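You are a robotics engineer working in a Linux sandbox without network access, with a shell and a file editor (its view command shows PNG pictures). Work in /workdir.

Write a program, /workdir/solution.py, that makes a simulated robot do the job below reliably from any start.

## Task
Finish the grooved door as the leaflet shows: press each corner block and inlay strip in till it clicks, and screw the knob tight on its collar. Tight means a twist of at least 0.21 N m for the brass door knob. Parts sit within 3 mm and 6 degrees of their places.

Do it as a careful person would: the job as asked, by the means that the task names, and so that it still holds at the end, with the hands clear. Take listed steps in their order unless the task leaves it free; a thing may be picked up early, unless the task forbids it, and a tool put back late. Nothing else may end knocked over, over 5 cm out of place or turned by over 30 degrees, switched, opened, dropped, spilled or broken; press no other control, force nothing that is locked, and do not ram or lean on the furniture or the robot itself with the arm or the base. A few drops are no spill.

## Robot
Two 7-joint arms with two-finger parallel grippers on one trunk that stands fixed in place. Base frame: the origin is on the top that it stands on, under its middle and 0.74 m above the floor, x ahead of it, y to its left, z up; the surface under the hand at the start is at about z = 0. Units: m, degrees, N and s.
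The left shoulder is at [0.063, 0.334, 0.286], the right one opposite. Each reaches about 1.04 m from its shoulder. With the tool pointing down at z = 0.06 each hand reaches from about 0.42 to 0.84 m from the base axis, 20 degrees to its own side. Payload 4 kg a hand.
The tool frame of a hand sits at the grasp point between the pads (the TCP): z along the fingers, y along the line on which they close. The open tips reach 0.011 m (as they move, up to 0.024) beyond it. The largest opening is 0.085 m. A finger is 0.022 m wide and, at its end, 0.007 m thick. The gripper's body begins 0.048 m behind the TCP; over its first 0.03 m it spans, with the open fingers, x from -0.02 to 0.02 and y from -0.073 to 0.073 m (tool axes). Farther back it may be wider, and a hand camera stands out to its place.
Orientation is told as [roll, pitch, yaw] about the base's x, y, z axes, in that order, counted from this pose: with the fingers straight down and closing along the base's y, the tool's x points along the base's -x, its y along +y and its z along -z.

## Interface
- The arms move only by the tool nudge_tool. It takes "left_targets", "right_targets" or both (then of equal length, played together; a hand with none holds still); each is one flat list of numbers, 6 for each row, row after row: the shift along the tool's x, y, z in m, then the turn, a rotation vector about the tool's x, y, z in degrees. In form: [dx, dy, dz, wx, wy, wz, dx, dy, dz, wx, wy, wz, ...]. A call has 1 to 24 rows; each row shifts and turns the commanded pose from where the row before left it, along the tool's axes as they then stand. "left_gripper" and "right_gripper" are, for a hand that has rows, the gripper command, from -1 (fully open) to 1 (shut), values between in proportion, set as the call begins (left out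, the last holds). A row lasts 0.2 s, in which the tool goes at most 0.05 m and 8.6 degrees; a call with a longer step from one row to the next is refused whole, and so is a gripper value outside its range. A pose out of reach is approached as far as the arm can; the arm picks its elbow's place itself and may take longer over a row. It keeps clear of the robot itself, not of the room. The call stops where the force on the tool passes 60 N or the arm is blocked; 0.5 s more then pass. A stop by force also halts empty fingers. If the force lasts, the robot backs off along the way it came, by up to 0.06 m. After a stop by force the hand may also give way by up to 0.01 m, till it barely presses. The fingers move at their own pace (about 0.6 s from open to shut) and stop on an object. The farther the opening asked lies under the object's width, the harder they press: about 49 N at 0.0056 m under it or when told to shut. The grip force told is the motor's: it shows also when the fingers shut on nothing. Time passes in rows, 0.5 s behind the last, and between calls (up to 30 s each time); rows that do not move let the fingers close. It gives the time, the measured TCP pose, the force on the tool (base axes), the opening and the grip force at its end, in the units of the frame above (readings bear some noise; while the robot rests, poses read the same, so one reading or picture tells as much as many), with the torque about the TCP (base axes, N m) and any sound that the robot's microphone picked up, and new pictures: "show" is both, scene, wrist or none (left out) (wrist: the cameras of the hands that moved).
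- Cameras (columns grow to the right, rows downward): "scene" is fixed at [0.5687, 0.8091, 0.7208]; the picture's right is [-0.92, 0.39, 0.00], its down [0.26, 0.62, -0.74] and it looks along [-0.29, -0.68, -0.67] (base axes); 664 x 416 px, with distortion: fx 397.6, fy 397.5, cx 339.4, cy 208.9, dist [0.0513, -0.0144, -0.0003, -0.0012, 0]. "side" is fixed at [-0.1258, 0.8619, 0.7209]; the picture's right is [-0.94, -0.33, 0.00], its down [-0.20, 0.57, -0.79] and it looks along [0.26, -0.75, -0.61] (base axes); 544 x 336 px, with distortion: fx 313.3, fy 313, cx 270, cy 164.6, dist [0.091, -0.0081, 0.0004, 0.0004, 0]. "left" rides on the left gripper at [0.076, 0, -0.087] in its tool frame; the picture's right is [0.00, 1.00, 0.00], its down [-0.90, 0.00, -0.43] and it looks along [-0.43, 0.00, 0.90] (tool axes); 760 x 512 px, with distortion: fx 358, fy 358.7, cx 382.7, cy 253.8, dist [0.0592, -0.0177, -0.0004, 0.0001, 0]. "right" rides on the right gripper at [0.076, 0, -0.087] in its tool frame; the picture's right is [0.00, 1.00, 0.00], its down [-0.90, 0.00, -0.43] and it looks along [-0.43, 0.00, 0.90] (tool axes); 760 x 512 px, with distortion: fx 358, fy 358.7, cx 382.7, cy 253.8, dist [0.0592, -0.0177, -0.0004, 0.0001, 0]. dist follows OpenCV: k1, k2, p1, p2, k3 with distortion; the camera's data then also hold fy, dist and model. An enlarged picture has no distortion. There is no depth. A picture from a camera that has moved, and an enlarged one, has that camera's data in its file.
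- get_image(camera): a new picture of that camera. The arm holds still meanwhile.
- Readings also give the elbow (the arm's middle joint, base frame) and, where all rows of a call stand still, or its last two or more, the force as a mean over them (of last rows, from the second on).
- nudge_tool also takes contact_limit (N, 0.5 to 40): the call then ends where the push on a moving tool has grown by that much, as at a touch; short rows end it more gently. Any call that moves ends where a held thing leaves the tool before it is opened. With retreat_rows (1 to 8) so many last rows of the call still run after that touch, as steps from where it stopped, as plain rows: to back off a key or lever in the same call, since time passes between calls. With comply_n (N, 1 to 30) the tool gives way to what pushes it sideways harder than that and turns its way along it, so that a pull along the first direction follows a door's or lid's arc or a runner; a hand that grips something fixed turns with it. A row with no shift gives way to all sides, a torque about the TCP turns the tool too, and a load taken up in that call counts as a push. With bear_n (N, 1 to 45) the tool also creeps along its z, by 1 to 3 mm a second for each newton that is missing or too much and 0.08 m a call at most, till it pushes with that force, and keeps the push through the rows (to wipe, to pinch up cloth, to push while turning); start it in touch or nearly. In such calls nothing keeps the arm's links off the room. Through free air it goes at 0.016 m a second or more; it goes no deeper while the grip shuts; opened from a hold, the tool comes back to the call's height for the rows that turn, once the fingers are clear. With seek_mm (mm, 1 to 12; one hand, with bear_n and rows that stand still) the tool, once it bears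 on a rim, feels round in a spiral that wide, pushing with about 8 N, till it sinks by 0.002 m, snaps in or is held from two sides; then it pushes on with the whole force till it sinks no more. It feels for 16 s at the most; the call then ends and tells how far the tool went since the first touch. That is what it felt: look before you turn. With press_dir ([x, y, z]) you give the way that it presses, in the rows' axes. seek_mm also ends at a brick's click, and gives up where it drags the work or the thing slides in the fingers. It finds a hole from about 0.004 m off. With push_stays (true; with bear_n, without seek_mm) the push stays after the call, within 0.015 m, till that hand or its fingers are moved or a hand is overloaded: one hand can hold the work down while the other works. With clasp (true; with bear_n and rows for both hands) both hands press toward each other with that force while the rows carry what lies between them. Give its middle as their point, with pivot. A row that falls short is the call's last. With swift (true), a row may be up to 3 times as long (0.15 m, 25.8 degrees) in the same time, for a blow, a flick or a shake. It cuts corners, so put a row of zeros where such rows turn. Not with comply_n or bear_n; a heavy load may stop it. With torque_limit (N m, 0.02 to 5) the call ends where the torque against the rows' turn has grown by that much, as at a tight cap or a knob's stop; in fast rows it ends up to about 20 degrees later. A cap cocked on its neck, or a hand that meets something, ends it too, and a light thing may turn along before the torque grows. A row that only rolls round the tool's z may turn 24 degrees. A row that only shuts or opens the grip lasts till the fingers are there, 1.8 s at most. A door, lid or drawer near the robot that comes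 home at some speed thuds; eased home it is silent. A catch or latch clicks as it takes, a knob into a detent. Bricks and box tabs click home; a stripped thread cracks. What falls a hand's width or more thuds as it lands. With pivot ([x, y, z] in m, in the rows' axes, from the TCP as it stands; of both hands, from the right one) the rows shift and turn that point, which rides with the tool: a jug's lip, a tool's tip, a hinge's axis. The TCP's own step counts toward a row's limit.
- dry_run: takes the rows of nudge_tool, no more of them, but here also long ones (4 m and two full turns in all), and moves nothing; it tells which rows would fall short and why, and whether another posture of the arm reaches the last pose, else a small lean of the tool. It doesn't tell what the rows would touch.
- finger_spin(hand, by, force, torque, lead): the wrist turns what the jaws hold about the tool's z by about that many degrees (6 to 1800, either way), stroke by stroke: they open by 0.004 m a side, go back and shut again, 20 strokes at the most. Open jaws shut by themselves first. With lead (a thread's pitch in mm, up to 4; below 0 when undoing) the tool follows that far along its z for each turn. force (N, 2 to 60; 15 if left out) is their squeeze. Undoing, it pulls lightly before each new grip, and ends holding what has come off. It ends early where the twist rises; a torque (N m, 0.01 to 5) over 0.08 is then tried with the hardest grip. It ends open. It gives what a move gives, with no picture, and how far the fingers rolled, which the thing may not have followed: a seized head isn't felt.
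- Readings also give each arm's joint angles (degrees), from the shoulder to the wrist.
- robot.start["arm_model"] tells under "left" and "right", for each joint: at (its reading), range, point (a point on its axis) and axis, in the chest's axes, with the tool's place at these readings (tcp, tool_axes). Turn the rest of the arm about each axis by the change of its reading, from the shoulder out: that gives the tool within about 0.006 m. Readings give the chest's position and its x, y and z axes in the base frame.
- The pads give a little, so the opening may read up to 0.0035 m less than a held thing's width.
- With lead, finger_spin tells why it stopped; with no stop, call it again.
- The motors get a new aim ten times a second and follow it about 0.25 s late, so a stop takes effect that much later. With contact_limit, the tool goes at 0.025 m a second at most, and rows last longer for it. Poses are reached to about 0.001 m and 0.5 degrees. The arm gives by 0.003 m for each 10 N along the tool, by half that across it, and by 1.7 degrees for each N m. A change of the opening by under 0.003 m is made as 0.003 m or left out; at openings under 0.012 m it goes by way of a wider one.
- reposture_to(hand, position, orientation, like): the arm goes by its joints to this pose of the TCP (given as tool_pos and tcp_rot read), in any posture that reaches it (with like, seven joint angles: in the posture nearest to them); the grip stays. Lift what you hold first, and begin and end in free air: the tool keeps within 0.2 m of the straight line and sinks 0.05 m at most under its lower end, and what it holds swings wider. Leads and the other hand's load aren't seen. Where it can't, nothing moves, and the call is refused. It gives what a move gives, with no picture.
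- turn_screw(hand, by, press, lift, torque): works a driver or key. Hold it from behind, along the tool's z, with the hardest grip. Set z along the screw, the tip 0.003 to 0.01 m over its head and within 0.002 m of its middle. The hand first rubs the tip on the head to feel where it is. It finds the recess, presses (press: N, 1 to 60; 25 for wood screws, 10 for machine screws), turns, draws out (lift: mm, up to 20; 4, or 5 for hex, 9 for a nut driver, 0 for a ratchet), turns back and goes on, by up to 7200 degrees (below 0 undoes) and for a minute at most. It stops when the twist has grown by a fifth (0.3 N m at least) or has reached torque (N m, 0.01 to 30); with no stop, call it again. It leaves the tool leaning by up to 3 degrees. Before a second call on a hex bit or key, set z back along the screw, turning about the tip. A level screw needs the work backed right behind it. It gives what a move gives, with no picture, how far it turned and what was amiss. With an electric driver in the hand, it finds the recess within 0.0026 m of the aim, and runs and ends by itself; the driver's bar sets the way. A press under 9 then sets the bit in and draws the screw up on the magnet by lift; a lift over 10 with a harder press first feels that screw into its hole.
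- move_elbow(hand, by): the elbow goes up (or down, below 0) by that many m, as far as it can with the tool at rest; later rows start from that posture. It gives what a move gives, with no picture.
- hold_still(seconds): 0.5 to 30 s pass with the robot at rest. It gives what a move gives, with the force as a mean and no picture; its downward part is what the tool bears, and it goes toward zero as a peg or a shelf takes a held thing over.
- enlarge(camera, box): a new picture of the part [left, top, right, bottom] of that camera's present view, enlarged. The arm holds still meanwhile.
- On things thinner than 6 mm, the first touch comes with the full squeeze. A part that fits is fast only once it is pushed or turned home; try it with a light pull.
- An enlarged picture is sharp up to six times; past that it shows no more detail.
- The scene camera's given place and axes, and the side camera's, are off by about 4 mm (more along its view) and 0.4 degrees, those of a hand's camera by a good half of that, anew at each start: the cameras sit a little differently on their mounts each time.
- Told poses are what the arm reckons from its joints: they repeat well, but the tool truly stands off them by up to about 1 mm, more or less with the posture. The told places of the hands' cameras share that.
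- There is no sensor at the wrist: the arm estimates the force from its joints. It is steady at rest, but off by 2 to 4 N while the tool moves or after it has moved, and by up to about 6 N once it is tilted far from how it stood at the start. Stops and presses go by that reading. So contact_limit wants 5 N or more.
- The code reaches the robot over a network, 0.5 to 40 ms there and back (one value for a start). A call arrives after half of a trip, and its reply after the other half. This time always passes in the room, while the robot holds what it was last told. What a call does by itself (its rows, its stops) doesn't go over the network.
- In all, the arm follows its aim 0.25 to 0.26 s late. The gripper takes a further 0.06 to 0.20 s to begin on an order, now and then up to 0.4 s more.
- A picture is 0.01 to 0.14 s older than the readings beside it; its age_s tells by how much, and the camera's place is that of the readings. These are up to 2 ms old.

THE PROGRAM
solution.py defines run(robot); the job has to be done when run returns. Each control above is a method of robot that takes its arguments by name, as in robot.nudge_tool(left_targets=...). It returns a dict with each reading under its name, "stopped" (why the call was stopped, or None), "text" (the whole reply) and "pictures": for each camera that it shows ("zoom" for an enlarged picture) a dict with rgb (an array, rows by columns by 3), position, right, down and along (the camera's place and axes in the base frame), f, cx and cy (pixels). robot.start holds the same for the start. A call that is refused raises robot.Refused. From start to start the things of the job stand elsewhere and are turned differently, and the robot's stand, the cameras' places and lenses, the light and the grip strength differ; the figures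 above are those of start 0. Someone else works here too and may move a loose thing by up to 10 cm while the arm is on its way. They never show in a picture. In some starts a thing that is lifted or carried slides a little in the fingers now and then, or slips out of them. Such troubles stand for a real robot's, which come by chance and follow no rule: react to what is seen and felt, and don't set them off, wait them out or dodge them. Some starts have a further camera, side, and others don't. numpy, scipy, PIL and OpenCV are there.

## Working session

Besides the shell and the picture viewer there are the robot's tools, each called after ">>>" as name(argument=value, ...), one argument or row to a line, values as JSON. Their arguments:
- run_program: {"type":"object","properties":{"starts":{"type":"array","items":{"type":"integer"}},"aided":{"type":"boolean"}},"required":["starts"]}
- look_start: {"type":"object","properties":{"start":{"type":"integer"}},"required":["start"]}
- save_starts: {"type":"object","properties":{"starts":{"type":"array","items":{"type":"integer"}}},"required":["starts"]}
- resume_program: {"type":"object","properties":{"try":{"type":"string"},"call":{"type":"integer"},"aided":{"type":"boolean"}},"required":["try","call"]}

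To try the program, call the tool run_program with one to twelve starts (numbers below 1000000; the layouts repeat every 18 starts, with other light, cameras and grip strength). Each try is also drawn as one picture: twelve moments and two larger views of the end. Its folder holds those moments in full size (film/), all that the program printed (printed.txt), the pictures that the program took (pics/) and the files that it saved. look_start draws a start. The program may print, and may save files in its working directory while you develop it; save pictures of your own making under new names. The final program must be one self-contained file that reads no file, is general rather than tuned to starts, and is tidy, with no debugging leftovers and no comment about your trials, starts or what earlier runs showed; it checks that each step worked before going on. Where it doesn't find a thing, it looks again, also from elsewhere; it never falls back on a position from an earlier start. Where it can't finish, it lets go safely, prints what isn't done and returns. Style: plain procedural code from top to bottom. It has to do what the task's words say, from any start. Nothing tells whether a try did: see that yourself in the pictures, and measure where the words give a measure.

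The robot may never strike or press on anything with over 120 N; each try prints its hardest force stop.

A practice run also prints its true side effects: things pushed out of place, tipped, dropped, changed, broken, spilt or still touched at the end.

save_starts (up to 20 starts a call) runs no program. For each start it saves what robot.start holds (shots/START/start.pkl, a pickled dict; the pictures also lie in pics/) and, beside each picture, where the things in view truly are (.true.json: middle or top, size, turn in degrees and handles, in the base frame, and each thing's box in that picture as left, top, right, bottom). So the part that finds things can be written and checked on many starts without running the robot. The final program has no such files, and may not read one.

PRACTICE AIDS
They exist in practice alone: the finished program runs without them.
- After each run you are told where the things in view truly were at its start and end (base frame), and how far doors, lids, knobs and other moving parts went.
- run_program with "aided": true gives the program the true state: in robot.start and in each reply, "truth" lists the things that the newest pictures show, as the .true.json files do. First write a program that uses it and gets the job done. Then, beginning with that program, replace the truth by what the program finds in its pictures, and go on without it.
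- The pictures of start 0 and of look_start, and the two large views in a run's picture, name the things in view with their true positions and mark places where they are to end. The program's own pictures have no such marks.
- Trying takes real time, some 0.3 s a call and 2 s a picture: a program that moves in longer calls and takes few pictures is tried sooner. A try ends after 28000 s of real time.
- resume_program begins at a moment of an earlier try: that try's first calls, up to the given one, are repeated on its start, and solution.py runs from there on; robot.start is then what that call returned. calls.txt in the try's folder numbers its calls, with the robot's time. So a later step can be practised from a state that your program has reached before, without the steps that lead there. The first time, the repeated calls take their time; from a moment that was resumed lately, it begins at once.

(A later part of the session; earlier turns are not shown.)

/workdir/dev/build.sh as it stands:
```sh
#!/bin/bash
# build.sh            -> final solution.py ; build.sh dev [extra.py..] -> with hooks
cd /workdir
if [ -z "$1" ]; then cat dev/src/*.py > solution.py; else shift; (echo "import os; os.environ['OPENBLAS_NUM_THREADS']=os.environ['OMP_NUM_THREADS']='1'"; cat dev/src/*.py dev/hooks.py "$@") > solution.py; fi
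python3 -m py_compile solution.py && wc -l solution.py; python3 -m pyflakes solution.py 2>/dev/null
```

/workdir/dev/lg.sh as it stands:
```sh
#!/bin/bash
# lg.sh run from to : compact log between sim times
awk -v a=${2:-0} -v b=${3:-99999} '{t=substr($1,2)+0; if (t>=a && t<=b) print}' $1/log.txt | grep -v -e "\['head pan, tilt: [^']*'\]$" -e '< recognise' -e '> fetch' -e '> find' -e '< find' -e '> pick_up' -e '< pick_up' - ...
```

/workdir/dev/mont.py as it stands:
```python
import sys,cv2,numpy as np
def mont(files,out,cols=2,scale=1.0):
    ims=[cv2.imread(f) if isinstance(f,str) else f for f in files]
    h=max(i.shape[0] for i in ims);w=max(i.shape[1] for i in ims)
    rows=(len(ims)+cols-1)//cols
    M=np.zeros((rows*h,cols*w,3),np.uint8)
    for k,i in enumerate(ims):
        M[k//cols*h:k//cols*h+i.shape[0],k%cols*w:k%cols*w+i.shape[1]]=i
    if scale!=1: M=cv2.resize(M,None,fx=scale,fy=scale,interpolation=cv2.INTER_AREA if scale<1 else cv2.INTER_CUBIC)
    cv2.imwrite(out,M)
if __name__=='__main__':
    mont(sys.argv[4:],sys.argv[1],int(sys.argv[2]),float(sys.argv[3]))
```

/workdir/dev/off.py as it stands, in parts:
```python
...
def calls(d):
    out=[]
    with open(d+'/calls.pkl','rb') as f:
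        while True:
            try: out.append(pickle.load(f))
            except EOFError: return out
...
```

```bash
cd /workdir; for s in 213 214 216 219; do echo "== $s"; grep -h -e TROUBLE runs/028_start$s/log.txt | cut -c1-120; done; W=190 dev/lg.sh runs/028_start213 0 9999 | grep -v -e take_posture | grep -B7 -A8 -e "neither" -e "close properly" | cut -c1-190;  W=190 dev/lg.sh runs/028_start214 0 9999 | grep -v -e take_posture | grep -B5 -A4 -e "close properly" | cut -c1-190
```

```text
== 213
[174 #122]  X move_through TROUBLE the right hand was stopped on its way
[210 #136]   X drag TROUBLE the block can be neither gripped nor slid
[304 #182]   X move_through TROUBLE the right hand was stopped on its way
[381 #226]   X move_through TROUBLE the left hand was stopped on its way
[614 #415]   X close_on TROUBLE the fingers did not close properly on the short strip
== 214
[431 #340]   X close_on TROUBLE the fingers did not close properly on the short strip
== 216
[77 #37]   X close_on TROUBLE the fingers did not close properly on the block
[234 #176]  X move_through TROUBLE the right hand was stopped on its way
[307 #212]   X pick_up TROUBLE the block is no longer where it was
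[344 #230]   X plan_route TROUBLE no clear way for the left arm
== 219
[129 #82]   X close_on TROUBLE the fingers did not close properly on the block
[246 #182]   X move_through TROUBLE the right hand was stopped on its way
[249 #184]   X move_through TROUBLE the right hand was stopped on its way
[275 #205]  X move_through TROUBLE the right hand was stopped on its way
[394 #273]  X see_load TROUBLE the block was not made out in the hand
[397 #275]   X move_through TROUBLE the left hand was stopped on its way
[174 #122] X move_through TROUBLE the right hand was stopped on its way
[174 #122] > back_off
[176 #123] > fit_part block P([ 68. 120. 12.]|[0. 0. 0.])
[176 #123] > search_near [0.4104 0.0849 0.2443]
[210 #136] < examine -> True {block P([426.7 -78.1 0.1]|[ 1.5 11. -88.7]) } v37 (cpu 12.3)
[210 #136] < plan_grasp -> None
[210 #136] > drag
[210 #136] X drag TROUBLE the block can be neither gripped nor slid
[210 #136] > back_off
[221 #137] > fit_part block P([ 68. 120. 12.]|[0. 0. 0.])
[231 #141] < examine -> False {block P([426.7 -78.1 0.1]|[ 1.5 11. -88.7]) } v39 (cpu 11.8)
[231 #141] > search_near [ 0.4266 -0.0796 0.0079]
[245 #147] < examine -> True {block P([399.3 38.9 34. ]|[179.8 0.2 72.7]) } v42 (cpu 1.7)
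[245 #147] < plan_grasp -> {hand=right joints=[ 79. 47. 0. 105. 60. 54. 35.] cost=14.0240 gap=0.0285 load={block grip=P([-4.1 0. 18.6]|[45. -0. 90.])} opening=0.0380}
[256 #156] < feel_towards -> 0.0002 P([384. 44.2 44.4]|[-179.8 45.6 162.5]) F[0.7, 1.8, 0.0] w0.0375 
[258 #158] < close_on -> None P([384. 44.2 44.3]|[-179.8 45.6 162.5]) F[0.5, 1.7, -0.2] w0.0239 
--
[597 #401] < feel_towards -> 0.0044 P([261.7 100.8 53.1]|[180. 0.2 -89.9]) F[-1.9, 0.9, 0.6] w0.0 
[598 #402] ! nudge_tool: ['heard: snap']
[598 #402] nudge {'bear_n': 25} P([262.1 100.6 51.9]|[179.9 0.1 -90. ]) F[-3.8, 3.3, 26.7] w0.0 T [0.41, -0.02, -0.1]
[600 #404] > fit_part short strip P([ 0. -120. 12.]|[0. 0. 0.])
[604 #407] < examine -> True {short strip P([144.6 -15.8 6.1]|[ 90.5 -0.1 121.8]) } v85 
[604 #407] < plan_grasp -> {hand=left joints=[ 83. 32. 15. 115. -15. 34. 0.] cost=6.0685 gap=0.0279 load={short strip grip=P([-43.5 8. 19.9]|[-90. 0. 180.])} opening=0.0300}
[612 #413] < feel_towards -> 0.0010 P([175.6 -49.4 26. ]|[179.3 0.2 -58.2]) F[-0.7, 0.3, -0.7] w0.0295 
[614 #415] X close_on TROUBLE the fingers did not close properly on the short strip
[614 #415] > back_off
[617 #417] > fit_part short strip P([ 0. -120. 12.]|[0. 0. 0.])
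[626 #421] < examine -> True {short strip P([ 443.6 -371.5 6.2]|[ 90.8 0.4 107. ]) } v87 
[626 #421] < plan_grasp -> {hand=right joints=[-11. 34. 0. 111. 1. 36. 117.] cost=5.9591 gap=0.0589 load={short strip grip=P([43.5 -8. 19.9]|[-90. 0. 0.])} opening=0.0300}
[634 #427] < feel_towards -> 0.0009 P([ 464.1 -410.6 26. ]|[-178.9 -0.2 107. ]) F[-2.1, 1.4, -0.4] w0.0307 
[636 #429] < close_on -> None P([ 465.3 -410.8 26. ]|[-178.9 -0.2 107. ]) F[-0.8, 0.8, 1.4] w0.0161 
[638 #432] < see_load -> P([ 443.7 -372. 63. ]|[ 90.7 -0.8 107.1]) grip change [-0.72 -0.99 -1. -0.27 0.2 0.43] share 0.75 n 65 v89 
[638 #432] < plan_handover -> {giving={hand=right joints=[ 36. 28. 0. 105. -19. 34. 142.] cost=0.2358 gap=0.0743} taking={hand=left joints=[-14. 50. 0. 108. -56. 84. 71.] cost=0.6564 gap=0.0
[410 #324] nudge {'bear_n': 35} P([279.4 -20.4 51.8]|[179.8 -0.1 0. ]) F[-6.7, 7.6, 34.0] w0.0 T [0.37, -0.08, -0.03]
[413 #326] > fit_part short strip P([ 0. 120. 12.]|[0. 0. 0.])
[418 #329] < examine -> True {short strip P([ 13.8 -213.7 6.1]|[90.5 0. 38. ]) } v68 
[418 #329] < plan_grasp -> {hand=left joints=[ 81. 40. 0. 100. -23. 35. -101.] cost=6.9219 gap=0.0308 load={short strip grip=P([-42. -8. 33.7]|[-90. 15. 0.])} opening=0.0300}
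[429 #338] < feel_towards -> 0.0011 P([ 57.1 -189.8 27.8]|[-179.8 14.7 38.1]) F[0.0, -0.7, -0.4] w0.0296 
[431 #340] X close_on TROUBLE the fingers did not close properly on the short strip
[431 #340] > back_off
[434 #342] > fit_part short strip P([ 0. 120. 12.]|[0. 0. 0.])
[439 #345] < examine -> False {short strip P([ 13.8 -214.4 6.8]|[90.2 -0. 38. ]) } v70 
[439 #345] > search_near [ 0.0188 -0.2207 0.0068]
```

```bash
cd /workdir; cat > /tmp/a.py <<'E'
exec(open('/workdir/dev/off.py').read())
for d,n in (('028_start213',415),('028_start214',340),('028_start216',37),('028_start219',82),('027_start204',119),('027_start93',84)):
    C=calls('runs/'+d)
    print(d)
    for i in range(n-7,n):
        nm,k,r=C[i]; h='left' if 'left_targets' in k or k.get('camera')=='left' else 'right'
        print('  ',i+1,nm,len(k.get(h+'_targets',[]))//6,{a:b for a,b in k.items() if 'targets' not in a and a!='box'}, r['t'], r[h+'_tool_pos'], r[h+'_grip_width'])
E
python3 /tmp/a.py | cut -c1-150; W=190 dev/lg.sh runs/028_start213 617 800 | grep -e examine -e search;  W=190 dev/lg.sh runs/028_start214 439 470 | grep -e examine -e search; W=190 dev/lg.sh runs/028_start219 240 400 | grep -v take_post | cut -c1-170
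```

```text
028_start213
   409 nudge_tool 14 {} 609.3 [0.1753, -0.0484, 0.0714] 0.0295
[626 #421] < examine -> True {short strip P([ 443.6 -371.5 6.2]|[ 90.8 0.4 107. ]) } v87 
[700 #483] < examine -> False {short strip P([144.7 -16.8 5.9]|[ 90.8 -0.2 122. ]) } v97 
[700 #483] > search_near [ 0.1515 -0.0125 0.0058]
[719 #492] < examine -> True {short strip P([131.3 -70.2 6.2]|[ 90.7 -0.3 119.5]) } v100 
[800 #547] < examine -> True {brass strip P([341.7 563.5 6. ]|[ 90.5 0.2 105.1]) } v108 
[439 #345] < examine -> False {short strip P([ 13.8 -214.4 6.8]|[90.2 -0. 38. ]) } v70 
[439 #345] > search_near [ 0.0188 -0.2207 0.0068]
[463 #356] < examine -> True {short strip P([ -26.1 -140.4 6.1]|[90.3 -0.2 47.5]) } v73 
[242 #178] < feel_towards -> 0.0004 P([ 342.9 -464.3 31.9]|[-179.7 -0.1 -123.4]) F[-0.4, -0.6, -0.8] w0.0383 
[244 #180] < close_on -> None P([ 343.2 -463.9 32.1]|[ 179.8 0.1 -123.4]) F[-0.5, -1.2, -1.9] w0.0239 
[246 #182] ! nudge_tool: ['stopped in row 2 (right hand): the held thing left the tool
[246 #182] X move_through TROUBLE the right hand was stopped on its way
[246 #182] > back_off
[248 #183] > fit_part block P([-68. 120. 12.]|[0. 0. 0.])
[248 #183] > search_near [ 0.343 -0.4639 0.0893]
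[249 #184] ! nudge_tool: ['stopped in row 1 (right hand): the held thing left the tool
[249 #184] X move_through TROUBLE the right hand was stopped on its way
[249 #184] > back_off
[258 #190] < examine -> True {block P([ 343.7 -463.1 0. ]|[-0.1 0.1 56.8]) } v46 (cpu 1.4)
[258 #190] < plan_grasp -> {hand=right joints=[ -2. 26. 30. 130. -27. 29. -70.] cost=1.8407 gap=0.0737 load={block grip=P([ 0. -0. 31.6]|[-180. 0. -180.])} opening=0.0380
[268 #199] < feel_towards -> 0.0013 P([ 342.9 -462.5 30.3]|[-179.9 -0.3 -123.2]) F[0.3, -1.2, -0.4] w0.0376 
[270 #201] < close_on -> None P([ 342.9 -462.4 30.5]|[-179.9 -0.3 -123.2]) F[0.0, -0.9, -0.1] w0.0239 
[272 #204] < see_load -> P([ 343.4 -462.6 58.5]|[-0.5 0. 57.2]) grip change [-0.23 0.42 0.14 -0.31 -0.1 0.35] share 0.91 n 102 v48 
[275 #205] ! nudge_tool: ['stopped in row 8 (right hand): the held thing left the tool
[275 #205] X move_through TROUBLE the right hand was stopped on its way
[275 #205] > back_off
[276 #206] > fit_part block P([-68. 120. 12.]|[0. 0. 0.])
[276 #206] > search_near [ 0.3981 -0.2205 0.1223]
[295 #215] < examine -> True {block P([ 427.4 -220.9 18.6]|[142.4 0.1 10.1]) } v52 (cpu 11.2)
[295 #215] < plan_grasp -> {hand=right joints=[ 8. 30. 0. 117. -13. 35. 103.] cost=12.9657 gap=0.0398 load={block grip=P([ 7.1 -0. 21.1]|[-45. 0. 90.])} opening=0.0380}
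[311 #224] < feel_towards -> 0.0005 P([ 429.1 -230.4 39.7]|[179.8 -7. 100.2]) F[-0.6, -2.1, -0.6] w0.0383 
[313 #226] < close_on -> None P([ 429. -230.4 39.8]|[179.8 -7. 99.7]) F[-0.6, -1.9, -0.3] w0.0239 
[315 #229] < see_load -> P([ 426.9 -221.1 76.8]|[142. 0.2 9.5]) grip change [-0.07 -0.36 -0.05 0.19 -0.02 -0.24] share 0.80 n 101 v54 
[315 #229] > set_down
[315 #229] < plan_laying -> {hand=right joints=[-21. 57. 0. 77. -13. 89. -13.] cost=22.5958 gap=0.0174} (cpu 2.8)
[325 #232] < feel_towards -> 0.0008 P([ 430.8 -396.2 33. ]|[-179.8 44.9 -39.3]) F[1.7, -2.9, -0.9] w0.0239 
[332 #237] < examine -> True {block P([ 422.4 -389.5 12.1]|[ 90. 0.1 -129.3]) } v55 (cpu 2.7)
[332 #237] < plan_grasp -> {hand=left joints=[ 67. 58. -15. 81. 93. 34. -111.] cost=10.1184 gap=0.0444 load={block grip=P([ 7.1 -0. 32.7]|[-135. 0. 90.])} opening=0.0380}
[354 #248] < feel_towards -> 0.0004 P([ 401.1 -372.1 30.8]|[179.6 -44.9 -39.5]) F[-0.2, 0.1, 0.6] w0.038 
[356 #250] < close_on -> None P([ 401. -372. 30.7]|[179.6 -44.9 -39.5]) F[-0.5, -0.8, 0.9] w0.0239 
[359 #253] < see_load -> P([ 421.5 -390.7 70.6]|[ 90. -0. -129.7]) grip change [ 0.22 -0.5 -0.19 -0.05 0.01 -0.04] share 0.82 n 101 v57 
[359 #253] > set_down
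[359 #253] < plan_laying -> {hand=left joints=[-32. 42. 0. 126. -68. 49. -16.] cost=7.5504 gap=0.0129} (cpu 3.7)
[374 #257] < feel_towards -> 0.0009 P([432.3 307.6 29.1]|[180. 45.2 110.1]) F[0.2, -0.6, 2.9] w0.0239 
[382 #262] < examine -> True {block P([438.4 290. 0. ]|[ 0. 0.2 20.4]) } v58 (cpu 1.7)
[382 #262] < plan_grasp -> {hand=left joints=[ -5. 31. -15. 117. 14. 34. -40.] cost=2.1021 gap=0.0355 load={block grip=P([ 0. -0. 31.6]|[180. 0. 0.])} opening=0.0380}
[390 #268] < feel_towards -> 0.0008 P([439.2 289.9 31. ]|[-179.9 0.3 20.3]) F[0.7, -0.2, -0.2] w0.0376 
[392 #270] < close_on -> None P([439.3 289.9 31. ]|[-179.9 0.3 20.3]) F[0.1, 0.4, 0.1] w0.0239 
[394 #273] X see_load TROUBLE the block was not made out in the hand
[394 #273] > back_off
[396 #274] > fit_part block P([-68. 120. 12.]|[0. 0. 0.])
[396 #274] > search_near [0.4386 0.2896 0.0885]
[397 #275] ! nudge_tool: ['stopped in row 1 (left hand): the held thing left the tool
[397 #275] X move_through TROUBLE the left hand was stopped on its way
[397 #275] > back_offTraceback (most recent call last):
  File "/tmp/a.py", line 7, in <module>
    print('  ',i+1,nm,len(k.get(h+'_targets',[]))//6,{a:b for a,b in k.items() if 'targets' not in a and a!='box'}, r['t'], r[h+'_tool_pos'], r[h+'_grip_width'])
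                                                                                                                    ~^^^^^
KeyError: 't'
```

```bash
cd /workdir; cat dev/chaos.py; dev/build.sh dev dev/chaos.py; du -sh runs; df -h /workdir | tail -1
```

```text
# ---- dev only: drop the load on purpose now and then
CH = SimpleNamespace(rng=None, count={})
_move_through = move_through
def move_through(hand, poses, stride=0.048, **options):
    if CH.rng is None: CH.rng = np.random.default_rng(int(abs(S.reading['left_tool_pos'][0]) * 1e4 + S.lens['left'].focal[0] * 100))
    caller = sys._getframe(1).f_code.co_name
    load = S.load[hand]
    if load and load is not KNOB_GRIP and caller == 'travel' and not S.load[OTHER[hand]] and CH.count.get(S.done, 0) < 1 and CH.rng.random() < 0.7:
        rows = rows_through(hand, poses, stride)
        if len(rows) > 3:
            CH.count[S.done] = CH.count.get(S.done, 0) + 1
            k = int(CH.rng.integers(1, len(rows)))
            nudge(hand, rows[:k])
            nudge(hand, rows[k:k + 2], **{hand + '_gripper': float(1 - 2 * (load.width + 0.012) / WIDEST)})
            log('CHAOS drop', load.kind, tool_pose(hand)[:3, 3])
            set_opening(hand, 0)
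            raise Trouble('chaos')
    _move_through(hand, poses, stride, **options)
2135 solution.py
50G	runs
/dev/vda        252G   52G   30G  64% /
```

```bash
cd /workdir; du -sh runs/028_start210/* | sort -h | tail -4; du -sh runs/0*_start* | awk '{split($2,a,"[/_]"); s=$1; u=substr(s,length(s)); v=s+0; if(u=="G")v*=1024; if(u=="K")v/=1024; t[a[2]]+=v} END{for(k in t) printf "%s:%.0fM ",k,t[k]}' | tr ' ' '\n' | sort | tr '\n' ' '
```

```text
1.2M	runs/028_start210/calls.pkl
1.4M	runs/028_start210/film.png
3.2M	runs/028_start210/film
46M	runs/028_start210/pics
002:27M 003:51M 004:12M 005:30M 006:26M 007:161M 008:275M 009:11M 010:306M 011:93M 012:1456M 014:253M 015:359M 016:5827M 017:17389M 018:8912M 019:5M 020:5M 021:5M 022:4M 023:6858M 024:4M 025:4M 026:4M 027:3822M 028:5642M 
```

```bash
cd /workdir; rm -rf runs/01[2678]_start*/pics runs/023_start*/pics runs/02[78]_start*/pics; du -sh runs; df -h /workdir | tail -1
```

```text
44G	runs
/dev/vda        252G   45G   37G  56% /
```

>>> run_program(
  starts=[222,223,224,225,226,227,228,229,230,231,232,233],
  aided=true,
)

```text
start 222: the program ran to its end; ended at 1613 s after 1085 calls; force stops 0; side effects: none; picture: runs/029_start222/film.png
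truly, at the start (base frame, m): knob collar middle [0.349, -0.24, 0.004], turned 120.0 degrees; corner block middle [0.08, -0.217, 0.008], turned -25.0 degrees; corner block middle [0.162, -0.005, 0.008], turned 55.0 degrees; corner block middle [0.108, -0.08, 0.008], turned 145.0 degrees; corner block middle [0.598, -0.199, 0.008], turned 121.0 degrees; long inlay strip middle [0.357, 0.397, 0.014], turned 0.0 degrees; long inlay strip middle [0.496, 0.544, 0.006], turned 179.0 degrees; short inlay strip middle [0.182, -0.212, 0.006], turned -163.0 degrees; short inlay strip middle [0.285, -0.155, 0.014], turned -90.0 degrees; brass inlay strip middle [0.472, 0.233, 0.006], turned -95.0 degrees; brass door knob middle [0.54, -0.148, 0.015], turned 45.0 degrees; leaflet middle [0.61, 0.172, 0.133], turned -92.0 degrees; grooved laminate door middle [0.33, 0.15, 0.018], turned -90.0 degrees; short strip board middle [0.347, -0.143, 0.006], turned -90.0 degrees; long strip board middle [0.356, 0.442, 0.006], turned -90.0 degrees
truly, at the end (base frame, m): knob collar middle [0.33, -0.011, 0.022], turned 60.0 degrees; corner block middle [0.262, 0.27, 0.02], turned -90.0 degrees; corner block middle [0.398, 0.27, 0.02], turned 0.0 degrees; corner block middle [0.262, 0.03, 0.02], turned 180.0 degrees; corner block middle [0.398, 0.03, 0.02], turned 180.0 degrees; long inlay strip middle [0.398, 0.15, 0.02], turned -90.0 degrees; long inlay strip middle [0.262, 0.15, 0.02], turned -90.0 degrees; short inlay strip middle [0.33, 0.27, 0.02], turned 90.0 degrees; short inlay strip middle [0.33, 0.03, 0.02], turned 90.0 degrees; brass inlay strip middle [0.33, 0.15, 0.02], turned -90.0 degrees; brass door knob middle [0.33, -0.01, 0.041], turned -169.0 degrees; short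 strip board middle [0.347, -0.142, 0.006], turned -89.0 degrees; long strip board middle [0.356, 0.441, 0.006], turned -90.0 degrees
Mishap: chaos.
Mishap: chaos.
Mishap: chaos.
Mishap: chaos.
Mishap: chaos.
Mishap: chaos.
Mishap: chaos.
Mishap: chaos.
Mishap: the fingers did not close properly on the collar.
Mishap: chaos.
Mishap: chaos.
The door is finished.

start 223: the program ran to its end; ended at 1201 s after 859 calls; force stops 0; side effects: none; picture: runs/029_start223/film.png
truly, at the start (base frame, m): knob collar middle [0.198, -0.642, 0.004], turned 135.0 degrees; corner block middle [0.073, -0.577, 0.008], turned 151.0 degrees; corner block middle [0.292, -0.651, 0.008], turned 112.0 degrees; corner block middle [0.365, -0.711, 0.008], turned 26.0 degrees; corner block middle [0.358, -0.653, 0.008], turned -115.0 degrees; long inlay strip middle [0.294, 0.163, 0.006], turned -9.0 degrees; long inlay strip middle [0.242, 0.041, 0.014], turned 1.0 degrees; short inlay strip middle [0.03, -0.675, 0.006], turned 98.0 degrees; short inlay strip middle [0.034, -0.216, 0.006], turned -16.0 degrees; brass inlay strip middle [0.241, 0.086, 0.014], turned 1.0 degrees; brass door knob middle [0.039, -0.506, 0.015], turned -124.0 degrees; long strip board middle [0.242, 0.041, 0.006], turned -89.0 degrees; leaflet middle [0.499, -0.253, 0.133], turned -93.0 degrees; short strip board middle [0.248, -0.543, 0.006], turned -90.0 degrees; grooved laminate door middle [0.23, -0.25, 0.018], turned -90.0 degrees
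truly, at the end (base frame, m): knob collar middle [0.231, -0.41, 0.022], turned -116.0 degrees; corner block middle [0.162, -0.37, 0.02], turned -90.0 degrees; corner block middle [0.298, -0.37, 0.02], turned -180.0 degrees; corner block middle [0.162, -0.13, 0.02], turned -90.0 degrees; corner block middle [0.298, -0.13, 0.02], turned 0.0 degrees; long inlay strip middle [0.162, -0.25, 0.02], turned 90.0 degrees; long inlay strip middle [0.298, -0.25, 0.02], turned -90.0 degrees; short inlay strip middle [0.23, -0.13, 0.02], turned 90.0 degrees; short inlay strip middle [0.23, -0.37, 0.02], turned 90.0 degrees; brass inlay strip middle [0.23, -0.25, 0.02], turned -90.0 degrees; brass door knob middle [0.23, -0.41, 0.041], turned -83.0 degrees; short strip board middle [0.248, -0.543, 0.006], turned -90.0 degrees; grooved laminate door middle [0.23, -0.25, 0.018], turned -90.0 degrees
Mishap: the left hand was stopped on its way.
Mishap: chaos.
Mishap: chaos.
Mishap: the left hand was stopped on its way.
Mishap: the right hand was stopped on its way.
Mishap: chaos.
Mishap: chaos.
The door is finished.

start 224: the program ran to its end; ended at 1565 s after 1008 calls; force stops 0; side effects: none; picture: runs/029_start224/film.png
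truly, at the start (base frame, m): knob collar middle [0.135, -0.277, 0.004], turned 5.0 degrees; corner block middle [0.151, -0.017, 0.008], turned 157.0 degrees; corner block middle [0.371, -0.415, 0.008], turned -63.0 degrees; corner block middle [0.47, -0.146, 0.008], turned -12.0 degrees; corner block middle [0.474, -0.336, 0.008], turned -156.0 degrees; long inlay strip middle [0.285, 0.276, 0.014], turned 0.0 degrees; long inlay strip middle [0.285, 0.321, 0.014], turned 0.0 degrees; short inlay strip middle [0.341, -0.353, 0.006], turned -105.0 degrees; short inlay strip middle [0.185, -0.25, 0.006], turned 3.0 degrees; brass inlay strip middle [0.394, 0.472, 0.006], turned 12.0 degrees; brass door knob middle [0.173, -0.415, 0.015], turned -82.0 degrees; short strip board middle [0.348, -0.243, 0.006], turned -90.0 degrees; leaflet middle [0.551, 0.104, 0.133], turned -90.0 degrees; grooved laminate door middle [0.33, 0.05, 0.018], turned -90.0 degrees
truly, at the end (base frame, m): knob collar middle [0.33, -0.109, 0.022], turned -83.0 degrees; corner block middle [0.262, -0.07, 0.02], turned -180.0 degrees; corner block middle [0.262, 0.17, 0.02], turned 90.0 degrees; corner block middle [0.398, -0.07, 0.02], turned 0.0 degrees; corner block middle [0.398, 0.17, 0.02], turned -180.0 degrees; long inlay strip middle [0.398, 0.05, 0.02], turned -90.0 degrees; long inlay strip middle [0.262, 0.05, 0.02], turned 90.0 degrees; short inlay strip middle [0.33, 0.17, 0.02], turned -90.0 degrees; short inlay strip middle [0.33, -0.07, 0.02], turned 90.0 degrees; brass inlay strip middle [0.33, 0.05, 0.02], turned -90.0 degrees; brass door knob middle [0.33, -0.11, 0.041], turned 169.0 degrees; short strip board middle [0.348, -0.242, 0.006], turned -90.0 degrees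; long strip board middle [0.285, 0.321, 0.006], turned -90.0 degrees
Mishap: chaos.
Mishap: the right hand was stopped on its way.
Mishap: chaos.
Mishap: the right hand was stopped on its way.
Mishap: chaos.
Mishap: the short strip was not made out in the hand.
Mishap: the right hand was stopped on its way.
Mishap: chaos.
Mishap: chaos.
Mishap: the right hand was stopped on its way.
The door is finished.

start 225: the program ran to its end; ended at 1501 s after 973 calls; force stops 0; side effects: none; picture: runs/029_start225/film.png
truly, at the start (base frame, m): knob collar middle [0.145, -0.038, 0.004], turned -152.0 degrees; corner block middle [0.147, -0.123, 0.008], turned 52.0 degrees; corner block middle [0.333, -0.239, 0.008], turned 169.0 degrees; corner block middle [0.465, -0.245, 0.008], turned 40.0 degrees; corner block middle [0.505, -0.156, 0.008], turned -76.0 degrees; long inlay strip middle [0.484, 0.14, 0.006], turned -97.0 degrees; long inlay strip middle [0.36, 0.444, 0.014], turned 1.0 degrees; short inlay strip middle [0.063, -0.201, 0.006], turned -33.0 degrees; short inlay strip middle [0.094, 0.068, 0.006], turned -146.0 degrees; brass inlay strip middle [0.228, 0.611, 0.006], turned -41.0 degrees; brass door knob middle [0.374, -0.291, 0.015], turned 170.0 degrees; leaflet middle [0.619, 0.14, 0.133], turned -90.0 degrees; grooved laminate door middle [0.33, 0.15, 0.018], turned -90.0 degrees; short strip board middle [0.348, -0.142, 0.006], turned -90.0 degrees; long strip board middle [0.36, 0.444, 0.006], turned -89.0 degrees
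truly, at the end (base frame, m): knob collar middle [0.33, -0.009, 0.022], turned -152.0 degrees; corner block middle [0.262, 0.03, 0.02], turned 90.0 degrees; corner block middle [0.398, 0.27, 0.02], turned -180.0 degrees; corner block middle [0.262, 0.27, 0.02], turned 90.0 degrees; corner block middle [0.398, 0.03, 0.02], turned -90.0 degrees; long inlay strip middle [0.398, 0.15, 0.02], turned -90.0 degrees; long inlay strip middle [0.262, 0.15, 0.02], turned 90.0 degrees; short inlay strip middle [0.33, 0.27, 0.02], turned 90.0 degrees; short inlay strip middle [0.33, 0.03, 0.02], turned 90.0 degrees; brass inlay strip middle [0.33, 0.15, 0.02], turned 90.0 degrees; brass door knob middle [0.33, -0.01, 0.041], turned -12.0 degrees; short strip board middle [0.348, -0.143, 0.006], turned -90.0 degrees; long strip board middle [0.36, 0.443, 0.006], turned -89.0 degrees
Mishap: chaos.
Mishap: chaos.
Mishap: chaos.
Mishap: chaos.
Mishap: chaos.
Mishap: chaos.
Mishap: chaos.
The door is finished.

start 226: the program ran to its end; ended at 1632 s after 1077 calls; force stops 0; side effects: none; picture: runs/029_start226/film.png
truly, at the start (base frame, m): knob collar middle [0.186, 0.02, 0.004], turned 178.0 degrees; corner block middle [0.516, -0.265, 0.008], turned 105.0 degrees; corner block middle [0.061, -0.142, 0.008], turned -45.0 degrees; corner block middle [0.65, -0.099, 0.008], turned -66.0 degrees; corner block middle [0.565, -0.124, 0.008], turned 101.0 degrees; long inlay strip middle [0.241, 0.429, 0.014], turned -6.0 degrees; long inlay strip middle [0.329, 0.375, 0.006], turned 2.0 degrees; short inlay strip middle [0.198, -0.295, 0.006], turned 133.0 degrees; short inlay strip middle [0.471, 0.013, 0.006], turned 170.0 degrees; brass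 inlay strip middle [0.354, 0.617, 0.006], turned 19.0 degrees; brass door knob middle [0.377, -0.276, 0.015], turned 79.0 degrees; short strip board middle [0.348, -0.142, 0.006], turned -90.0 degrees; leaflet middle [0.615, 0.157, 0.133], turned -90.0 degrees; grooved laminate door middle [0.33, 0.15, 0.018], turned -90.0 degrees
truly, at the end (base frame, m): knob collar middle [0.329, -0.01, 0.022], turned 149.0 degrees; corner block middle [0.261, 0.03, 0.02], turned -90.0 degrees; corner block middle [0.262, 0.27, 0.02], turned 0.0 degrees; corner block middle [0.397, 0.03, 0.02], turned -90.0 degrees; corner block middle [0.398, 0.27, 0.02], turned 90.0 degrees; long inlay strip middle [0.262, 0.15, 0.02], turned -90.0 degrees; long inlay strip middle [0.398, 0.15, 0.02], turned -90.0 degrees; short inlay strip middle [0.33, 0.27, 0.02], turned -90.0 degrees; short inlay strip middle [0.329, 0.03, 0.02], turned -90.0 degrees; brass inlay strip middle [0.33, 0.15, 0.02], turned 90.0 degrees; brass door knob middle [0.329, -0.01, 0.041], turned 69.0 degrees; long strip board middle [0.246, 0.474, 0.006], turned -97.0 degrees; short strip board middle [0.348, -0.142, 0.006], turned -90.0 degrees
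Mishap: chaos.
Mishap: the block is no longer where it was.
Mishap: chaos.
Mishap: chaos.
Mishap: chaos.
Mishap: chaos.
Mishap: chaos.
Mishap: chaos.
Mishap: chaos.
Mishap: chaos.
The door is finished.

start 227: the program ran to its end; ended at 1390 s after 944 calls; force stops 0; side effects: none; picture: runs/029_start227/film.png
truly, at the start (base frame, m): knob collar middle [0.448, -0.281, 0.004], turned 103.0 degrees; corner block middle [0.464, -0.154, 0.008], turned -163.0 degrees; corner block middle [0.497, -0.094, 0.008], turned -149.0 degrees; corner block middle [0.307, -0.119, 0.009], turned 98.0 degrees; corner block middle [0.283, -0.288, 0.008], turned -124.0 degrees; long inlay strip middle [0.262, 0.355, 0.014], turned 8.0 degrees; long inlay strip middle [0.256, 0.399, 0.014], turned 8.0 degrees; short inlay strip middle [0.026, -0.176, 0.006], turned 140.0 degrees; short inlay strip middle [0.28, -0.404, 0.006], turned -102.0 degrees; brass inlay strip middle [0.247, 0.529, 0.006], turned 19.0 degrees; brass door knob middle [0.527, -0.283, 0.015], turned -179.0 degrees; grooved laminate door middle [0.28, 0.1, 0.018], turned -90.0 degrees; leaflet middle [0.556, 0.19, 0.133], turned -95.0 degrees; short strip board middle [0.298, -0.192, 0.006], turned -90.0 degrees
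truly, at the end (base frame, m): knob collar middle [0.281, -0.06, 0.022], turned -23.0 degrees; corner block middle [0.212, 0.221, 0.02], turned -90.0 degrees; corner block middle [0.348, -0.019, 0.02], turned -180.0 degrees; corner block middle [0.348, 0.221, 0.02], turned -90.0 degrees; corner block middle [0.212, -0.019, 0.02], turned -90.0 degrees; long inlay strip middle [0.348, 0.101, 0.02], turned 90.0 degrees; long inlay strip middle [0.212, 0.101, 0.02], turned -90.0 degrees; short inlay strip middle [0.28, -0.019, 0.02], turned -90.0 degrees; short inlay strip middle [0.28, 0.221, 0.02], turned 90.0 degrees; brass inlay strip middle [0.28, 0.101, 0.02], turned 90.0 degrees; brass door knob middle [0.28, -0.059, 0.041], turned -168.0 degrees; long strip board middle [0.255, 0.4, 0.006], turned -82.0 degrees; short strip board middle [0.298, -0.192, 0.006], turned -90.0 degrees
Mishap: chaos.
Mishap: chaos.
Mishap: chaos.
Mishap: chaos.
Mishap: chaos.
Mishap: chaos.
Mishap: chaos.
Mishap: chaos.
The door is finished.

start 228: the program ran to its end; ended at 1571 s after 1063 calls; force stops 0; side effects: none; picture: runs/029_start228/film.png
truly, at the start (base frame, m): knob collar middle [0.347, -0.272, 0.004], turned -128.0 degrees; corner block middle [0.13, 0.101, 0.008], turned 60.0 degrees; corner block middle [0.498, -0.058, 0.01], turned 151.0 degrees; corner block middle [0.352, -0.377, 0.008], turned 101.0 degrees; corner block middle [0.592, -0.252, 0.008], turned 25.0 degrees; long inlay strip middle [0.33, 0.41, 0.014], turned 0.0 degrees; long inlay strip middle [0.215, 0.579, 0.006], turned -20.0 degrees; short inlay strip middle [0.419, -0.263, 0.006], turned -22.0 degrees; short inlay strip middle [0.168, -0.223, 0.006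], turned -103.0 degrees; brass inlay strip middle [0.261, 0.372, 0.006], turned 6.0 degrees; brass door knob middle [0.263, -0.217, 0.015], turned -95.0 degrees; short strip board middle [0.363, -0.114, 0.006], turned -88.0 degrees; grooved laminate door middle [0.33, 0.15, 0.018], turned -90.0 degrees; leaflet middle [0.594, 0.259, 0.133], turned -96.0 degrees
truly, at the end (base frame, m): knob collar middle [0.33, -0.01, 0.022], turned -106.0 degrees; corner block middle [0.262, 0.03, 0.02], turned 90.0 degrees; corner block middle [0.398, 0.03, 0.02], turned -90.0 degrees; corner block middle [0.262, 0.27, 0.02], turned 90.0 degrees; corner block middle [0.398, 0.27, 0.02], turned 0.0 degrees; long inlay strip middle [0.398, 0.15, 0.02], turned -90.0 degrees; long inlay strip middle [0.262, 0.15, 0.02], turned -90.0 degrees; short inlay strip middle [0.33, 0.27, 0.02], turned 90.0 degrees; short inlay strip middle [0.33, 0.03, 0.02], turned 90.0 degrees; brass inlay strip middle [0.33, 0.15, 0.02], turned -90.0 degrees; brass door knob middle [0.33, -0.01, 0.041], turned -137.0 degrees; long strip board middle [0.33, 0.455, 0.006], turned -90.0 degrees; short strip board middle [0.362, -0.114, 0.006], turned -88.0 degrees
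Mishap: chaos.
Mishap: chaos.
Mishap: chaos.
Mishap: chaos.
Mishap: chaos.
Mishap: chaos.
Mishap: chaos.
Mishap: chaos.
Mishap: chaos.
The door is finished.

start 229: the program ran to its end; ended at 1069 s after 778 calls; force stops 0; side effects: none; picture: runs/029_start229/film.png
truly, at the start (base frame, m): knob collar middle [0.111, -0.219, 0.004], turned 39.0 degrees; corner block middle [0.528, -0.164, 0.008], turned -134.0 degrees; corner block middle [0.455, -0.115, 0.014], turned -90.0 degrees; corner block middle [0.478, -0.014, 0.008], turned 34.0 degrees; corner block middle [0.357, -0.073, 0.009], turned -170.0 degrees; long inlay strip middle [0.381, 0.4, 0.014], turned 5.0 degrees; long inlay strip middle [0.185, 0.611, 0.006], turned 165.0 degrees; short inlay strip middle [0.298, -0.3, 0.006], turned -135.0 degrees; short inlay strip middle [0.469, -0.237, 0.006], turned -86.0 degrees; brass inlay strip middle [0.373, 0.49, 0.014], turned 5.0 degrees; brass door knob middle [0.38, -0.304, 0.015], turned -126.0 degrees; leaflet middle [0.614, 0.15, 0.133], turned -90.0 degrees; grooved laminate door middle [0.33, 0.15, 0.018], turned -90.0 degrees; short strip board middle [0.348, -0.142, 0.006], turned -90.0 degrees; long strip board middle [0.377, 0.445, 0.006], turned -85.0 degrees
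truly, at the end (base frame, m): knob collar middle [0.329, -0.009, 0.022], turned 9.0 degrees; corner block middle [0.262, 0.27, 0.02], turned -90.0 degrees; corner block middle [0.398, 0.27, 0.02], turned -90.0 degrees; corner block middle [0.397, 0.03, 0.02], turned 0.0 degrees; corner block middle [0.261, 0.03, 0.02], turned -180.0 degrees; long inlay strip middle [0.398, 0.15, 0.02], turned 90.0 degrees; long inlay strip middle [0.262, 0.15, 0.02], turned -90.0 degrees; short inlay strip middle [0.33, 0.27, 0.02], turned -90.0 degrees; short inlay strip middle [0.329, 0.03, 0.02], turned 90.0 degrees; brass inlay strip middle [0.33, 0.15, 0.02], turned -90.0 degrees; brass door knob middle [0.329, -0.01, 0.041], turned -124.0 degrees; short strip board middle [0.347, -0.142, 0.006], turned -90.0 degrees; long strip board middle [0.377, 0.445, 0.006], turned -85.0 degrees
Mishap: chaos.
Mishap: chaos.
Mishap: chaos.
Mishap: chaos.
The door is finished.

start 230: the program ran to its end; ended at 2020 s after 1232 calls; force stops 0; side effects: inlay knob was dropped, not set down; inlay block was dropped, not set down; picture: runs/029_start230/film.png
truly, at the start (base frame, m): knob collar middle [0.179, -0.316, 0.004], turned -138.0 degrees; corner block middle [0.088, -0.036, 0.008], turned -62.0 degrees; corner block middle [0.585, -0.349, 0.008], turned -61.0 degrees; corner block middle [0.116, 0.018, 0.008], turned 100.0 degrees; corner block middle [0.61, -0.217, 0.008], turned -116.0 degrees; long inlay strip middle [0.283, 0.274, 0.006], turned -2.0 degrees; long inlay strip middle [0.33, 0.355, 0.014], turned 0.0 degrees; short inlay strip middle [0.388, -0.454, 0.006], turned 146.0 degrees; short inlay strip middle [0.462, -0.072,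 0.006], turned -4.0 degrees; brass inlay strip middle [0.309, 0.523, 0.006], turned 79.0 degrees; brass door knob middle [0.583, -0.288, 0.015], turned -125.0 degrees; leaflet middle [0.613, 0.057, 0.133], turned -95.0 degrees; grooved laminate door middle [0.33, 0.05, 0.018], turned -90.0 degrees; short strip board middle [0.348, -0.242, 0.006], turned -90.0 degrees
truly, at the end (base frame, m): knob collar middle [0.329, -0.11, 0.022], turned -79.0 degrees; corner block middle [0.398, 0.17, 0.02], turned 180.0 degrees; corner block middle [0.262, 0.17, 0.02], turned 180.0 degrees; corner block middle [0.262, -0.07, 0.02], turned 180.0 degrees; corner block middle [0.398, -0.07, 0.02], turned 0.0 degrees; long inlay strip middle [0.398, 0.05, 0.02], turned 90.0 degrees; long inlay strip middle [0.262, 0.05, 0.02], turned -90.0 degrees; short inlay strip middle [0.33, 0.17, 0.02], turned 90.0 degrees; short inlay strip middle [0.33, -0.07, 0.02], turned 90.0 degrees; brass inlay strip middle [0.33, 0.05, 0.02], turned -90.0 degrees; brass door knob middle [0.329, -0.11, 0.041], turned 112.0 degrees; short strip board middle [0.348, -0.242, 0.006], turned -90.0 degrees; long strip board middle [0.33, 0.355, 0.006], turned -90.0 degrees
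Mishap: chaos.
Mishap: the left hand was stopped on its way.
Mishap: chaos.
Mishap: chaos.
Mishap: chaos.
Mishap: chaos.
Mishap: chaos.
Mishap: the left hand was stopped on its way.
Mishap: chaos.
Mishap: chaos.
Mishap: chaos.
Mishap: chaos.
Mishap: chaos.
Mishap: the left hand was stopped on its way.
The door is finished.

start 231: the program ran to its end; ended at 1693 s after 1102 calls; force stops 0; side effects: none; picture: runs/029_start231/film.png
truly, at the start (base frame, m): knob collar middle [0.591, -0.173, 0.004], turned 36.0 degrees; corner block middle [0.055, -0.213, 0.008], turned 106.0 degrees; corner block middle [0.193, -0.296, 0.008], turned 133.0 degrees; corner block middle [0.501, -0.168, 0.008], turned -135.0 degrees; corner block middle [0.368, -0.359, 0.008], turned -141.0 degrees; long inlay strip middle [0.473, 0.229, 0.006], turned -92.0 degrees; long inlay strip middle [0.303, 0.39, 0.014], turned -6.0 degrees; short inlay strip middle [0.452, -0.369, 0.006], turned -163.0 degrees; short inlay strip middle [0.152, -0.012, 0.006], turned -148.0 degrees; brass inlay strip middle [0.349, 0.566, 0.006], turned 105.0 degrees; brass door knob middle [0.066, -0.115, 0.015], turned -147.0 degrees; leaflet middle [0.618, 0.142, 0.133], turned -89.0 degrees; grooved laminate door middle [0.33, 0.1, 0.018], turned -90.0 degrees; short strip board middle [0.348, -0.193, 0.006], turned -90.0 degrees; long strip board middle [0.303, 0.39, 0.006], turned -96.0 degrees
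truly, at the end (base frame, m): knob collar middle [0.331, -0.06, 0.022], turned 81.0 degrees; corner block middle [0.262, -0.02, 0.02], turned -90.0 degrees; corner block middle [0.262, 0.22, 0.02], turned -90.0 degrees; corner block middle [0.398, -0.02, 0.02], turned -90.0 degrees; corner block middle [0.398, 0.22, 0.02], turned 0.0 degrees; long inlay strip middle [0.398, 0.1, 0.02], turned 90.0 degrees; long inlay strip middle [0.262, 0.1, 0.02], turned -90.0 degrees; short inlay strip middle [0.33, 0.22, 0.02], turned 90.0 degrees; short inlay strip middle [0.33, -0.02, 0.02], turned -90.0 degrees; brass inlay strip middle [0.33, 0.1, 0.02], turned -90.0 degrees; brass door knob middle [0.33, -0.06, 0.041], turned -27.0 degrees; short strip board middle [0.347, -0.193, 0.006], turned -90.0 degrees; long strip board middle [0.303, 0.39, 0.006], turned -96.0 degrees
Mishap: chaos.
Mishap: chaos.
Mishap: the block is no longer where it was.
Mishap: the right hand was stopped on its way.
Mishap: the right hand was stopped on its way.
Mishap: the right hand was stopped on its way.
Mishap: the right hand was stopped on its way.
Mishap: the right hand was stopped on its way.
Mishap: the right hand was stopped on its way.
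Mishap: chaos.
Mishap: chaos.
Mishap: the right hand was stopped on its way.
Mishap: chaos.
Mishap: chaos.
Mishap: chaos.
The door is finished.

start 232: the program ran to its end; ended at 1549 s after 1040 calls; force stops 0; side effects: none; picture: runs/029_start232/film.png
truly, at the start (base frame, m): knob collar middle [0.428, -0.021, 0.004], turned 174.0 degrees; corner block middle [0.116, -0.239, 0.008], turned 72.0 degrees; corner block middle [0.436, 0.041, 0.008], turned -79.0 degrees; corner block middle [0.294, -0.299, 0.008], turned -163.0 degrees; corner block middle [0.182, -0.35, 0.008], turned -46.0 degrees; long inlay strip middle [0.321, 0.349, 0.014], turned -6.0 degrees; long inlay strip middle [0.325, 0.393, 0.014], turned -6.0 degrees; short inlay strip middle [0.481, -0.205, 0.006], turned 17.0 degrees; short inlay strip middle [0.019, -0.221, 0.006], turned 128.0 degrees; brass inlay strip middle [0.276, 0.572, 0.006], turned 176.0 degrees; brass door knob middle [0.555, -0.261, 0.015], turned 38.0 degrees; leaflet middle [0.569, 0.084, 0.133], turned -92.0 degrees; grooved laminate door middle [0.28, 0.1, 0.018], turned -90.0 degrees; short strip board middle [0.298, -0.192, 0.006], turned -90.0 degrees; long strip board middle [0.325, 0.393, 0.006], turned -96.0 degrees
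truly, at the end (base frame, m): knob collar middle [0.28, -0.059, 0.022], turned 158.0 degrees; corner block middle [0.211, -0.019, 0.02], turned 90.0 degrees; corner block middle [0.347, -0.02, 0.02], turned -90.0 degrees; corner block middle [0.348, 0.22, 0.02], turned 0.0 degrees; corner block middle [0.212, 0.221, 0.02], turned 180.0 degrees; long inlay strip middle [0.348, 0.1, 0.02], turned 90.0 degrees; long inlay strip middle [0.212, 0.101, 0.02], turned -90.0 degrees; short inlay strip middle [0.28, 0.22, 0.02], turned 90.0 degrees; short inlay strip middle [0.279, -0.02, 0.02], turned -90.0 degrees; brass inlay strip middle [0.28, 0.1, 0.02], turned -90.0 degrees; brass door knob middle [0.279, -0.06, 0.041], turned 117.0 degrees; short strip board middle [0.298, -0.192, 0.006], turned -90.0 degrees; long strip board middle [0.325, 0.394, 0.006], turned -96.0 degrees
Mishap: chaos.
Mishap: no clear way for the right arm.
Mishap: chaos.
Mishap: chaos.
Mishap: chaos.
Mishap: chaos.
Mishap: chaos.
Mishap: chaos.
Mishap: chaos.
The door is finished.

start 233: the program ran to its end; ended at 1236 s after 902 calls; force stops 0; side effects: none; picture: runs/029_start233/film.png
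truly, at the start (base frame, m): knob collar middle [0.57, -0.258, 0.004], turned 78.0 degrees; corner block middle [0.155, 0.071, 0.008], turned -55.0 degrees; corner block middle [0.517, -0.193, 0.008], turned 175.0 degrees; corner block middle [0.539, -0.136, 0.008], turned 3.0 degrees; corner block middle [0.201, -0.378, 0.008], turned -123.0 degrees; long inlay strip middle [0.403, 0.377, 0.006], turned -179.0 degrees; long inlay strip middle [0.33, 0.455, 0.014], turned 0.0 degrees; short inlay strip middle [0.133, -0.079, 0.006], turned 153.0 degrees; short inlay strip middle [0.329, -0.361, 0.006], turned -16.0 degrees; brass inlay strip middle [0.223, 0.613, 0.006], turned 123.0 degrees; brass door knob middle [0.216, -0.246, 0.015], turned 63.0 degrees; leaflet middle [0.618, 0.119, 0.133], turned -91.0 degrees; grooved laminate door middle [0.33, 0.15, 0.018], turned -90.0 degrees; short strip board middle [0.348, -0.142, 0.006], turned -90.0 degrees
truly, at the end (base frame, m): knob collar middle [0.33, -0.011, 0.022], turned 100.0 degrees; corner block middle [0.262, 0.03, 0.02], turned -90.0 degrees; corner block middle [0.398, 0.27, 0.02], turned -90.0 degrees; corner block middle [0.398, 0.03, 0.02], turned 0.0 degrees; corner block middle [0.262, 0.27, 0.02], turned 90.0 degrees; long inlay strip middle [0.398, 0.15, 0.02], turned -90.0 degrees; long inlay strip middle [0.262, 0.15, 0.02], turned -90.0 degrees; short inlay strip middle [0.33, 0.03, 0.02], turned -90.0 degrees; short inlay strip middle [0.33, 0.27, 0.02], turned 90.0 degrees; brass inlay strip middle [0.33, 0.15, 0.02], turned 90.0 degrees; brass door knob middle [0.33, -0.01, 0.041], turned 73.0 degrees; long strip board middle [0.33, 0.454, 0.006], turned -90.0 degrees; short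 strip board middle [0.348, -0.142, 0.006], turned -90.0 degrees
Mishap: chaos.
Mishap: chaos.
Mishap: chaos.
Mishap: the long strip is not in its seat.
Mishap: chaos.
Mishap: chaos.
Mishap: chaos.
Mishap: chaos.
The door is finished.
```

```bash
cd /workdir; grep -H "CHAOS" runs/029_start*/log.txt runs/023_start*/log.txt | sed -e 's/runs\///; s/\/log.txt:/ /; s/CHAOS drop//; s/[][]//g' | awk '{print $NF, $0}' | sort -rn | head -22 | cut -c1-100; echo; grep -h CHAOS runs/029_start230/log.txt runs/023_start93/log.txt| cut -c1-90; grep -h -e "left the tool" -e TROUBLE runs/029_start231/log.txt | cut -c1-130 | sed -n 3,22p
```

```text
0.2673 029_start223 348 #274    long strip 0.4058 0.1148 0.2673
0.248 029_start225 951 #643    brass strip 0.4777 0.105  0.248 
0.2373 029_start228 311 #191   block 0.4555 0.2125 0.2373
0.2177 029_start228 729 #488   long strip 0.3629 0.063  0.2177
0.2044 023_start92 594 #450    brass strip 0.4684 0.1941 0.2044
0.2037 023_start93 544 #376    long strip 0.246  0.1432 0.2037
0.1946 029_start229 485 #374   short strip  0.3284 -0.0889  0.1946
0.1928 029_start233 667 #509   short strip 0.3184 0.088  0.1928
0.1863 029_start230 657 #376   block  0.4735 -0.1302  0.1863
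0.1842 023_start96 484 #319   block 0.2206 0.0305 0.1842
0.1763 023_start96 1333 #903   collar  0.5399 -0.2594  0.1763
0.1744 029_start222 1052 #716    brass strip 0.3606 0.1874 0.1744
0.1744 023_start93 329 #210   block  0.4334 -0.182   0.1744
0.1724 023_start94 598 #435    short strip  0.3568 -0.0474  0.1724
0.1716 023_start96 882 #615    short strip  0.3723 -0.1437  0.1716
0.1711 023_start94 69 #40   block  0.5398 -0.2617  0.1711
0.1705 023_start98 186 #149   block 0.3424 0.0106 0.1705
0.1697 023_start88 728 #521    short strip 0.381  0.0728 0.1697
0.169 029_start222 730 #481    long strip 0.4994 0.4119 0.169 
0.1682 029_start226 609 #393   block 0.396  0.1618 0.1682
0.1625 023_start96 1220 #819    brass strip 0.3967 0.1859 0.1625
0.1624 023_start90 678 #502    brass strip 0.3453 0.2579 0.1624

[160 #67]  CHAOS drop block [ 0.3997 -0.0777  0.1211]
[337 #187]  CHAOS drop block [0.1977 0.0061 0.1077]
[481 #267]  CHAOS drop block [0.2357 0.0494 0.1173]
[657 #376]  CHAOS drop block [ 0.4735 -0.1302  0.1863]
[782 #461]  CHAOS drop long strip [0.3887 0.0577 0.1225]
[881 #529]  CHAOS drop long strip [0.2638 0.0284 0.116 ]
[1031 #639]   CHAOS drop short strip [0.4303 0.0774 0.1606]
[1149 #729]   CHAOS drop short strip [ 0.4335 -0.3731  0.1129]
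[1259 #810]   CHAOS drop brass strip [0.3037 0.3987 0.1041]
[1476 #936]  CHAOS drop collar [ 0.2052 -0.3168  0.0921]
[1549 #995]  CHAOS drop knob [ 0.4271 -0.1373  0.1606]
[153 #92]  CHAOS drop block [ 0.313  -0.2092  0.1087]
[329 #210]  CHAOS drop block [ 0.4334 -0.182   0.1744]
[416 #278]  CHAOS drop block [ 0.4635 -0.4314  0.1548]
[544 #376]   CHAOS drop long strip [0.246  0.1432 0.2037]
[658 #458]  CHAOS drop long strip [0.227  0.0047 0.1199]
[882 #583]   CHAOS drop short strip [ 0.3796 -0.3267  0.1426]
[1178 #767]  CHAOS drop short strip [0.3069 0.1346 0.1228]
[1379 #913]  CHAOS drop collar [ 0.1894 -0.1648  0.0965]
[222 #121]   X pick_up TROUBLE the block is no longer where it was
[270 #143]   X move_through TROUBLE the right hand was stopped on its way
[281 #147]   X command TROUBLE reposture_to was refused: it found no way there; nothing moved
[282 #148]   X move_through TROUBLE the right hand was stopped on its way
[296 #151]   X move_through TROUBLE the right hand was stopped on its way
[307 #154]   X move_through TROUBLE the right hand was stopped on its way
[310 #156]   X command TROUBLE reposture_to was refused: it found no way there; nothing moved
[319 #157]   X move_through TROUBLE the right hand was stopped on its way
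[373 #182]   ! nudge_tool: ['stopped in row 5 (right hand): the held thing left the tool; the commanded pose is now the measured o
[373 #182]   X move_through TROUBLE the right hand was stopped on its way
[601 #349]  X move_through TROUBLE chaos
[924 #598]   X move_through TROUBLE chaos
[1008 #638]   ! nudge_tool: ['stopped in row 2 (right hand): the held thing left the tool; the commanded pose is now the measured 
[1008 #638]   X move_through TROUBLE the right hand was stopped on its way
[1148 #759]  X move_through TROUBLE chaos
[1269 #849]  X move_through TROUBLE chaos
[1352 #910]  X move_through TROUBLE chaos
```

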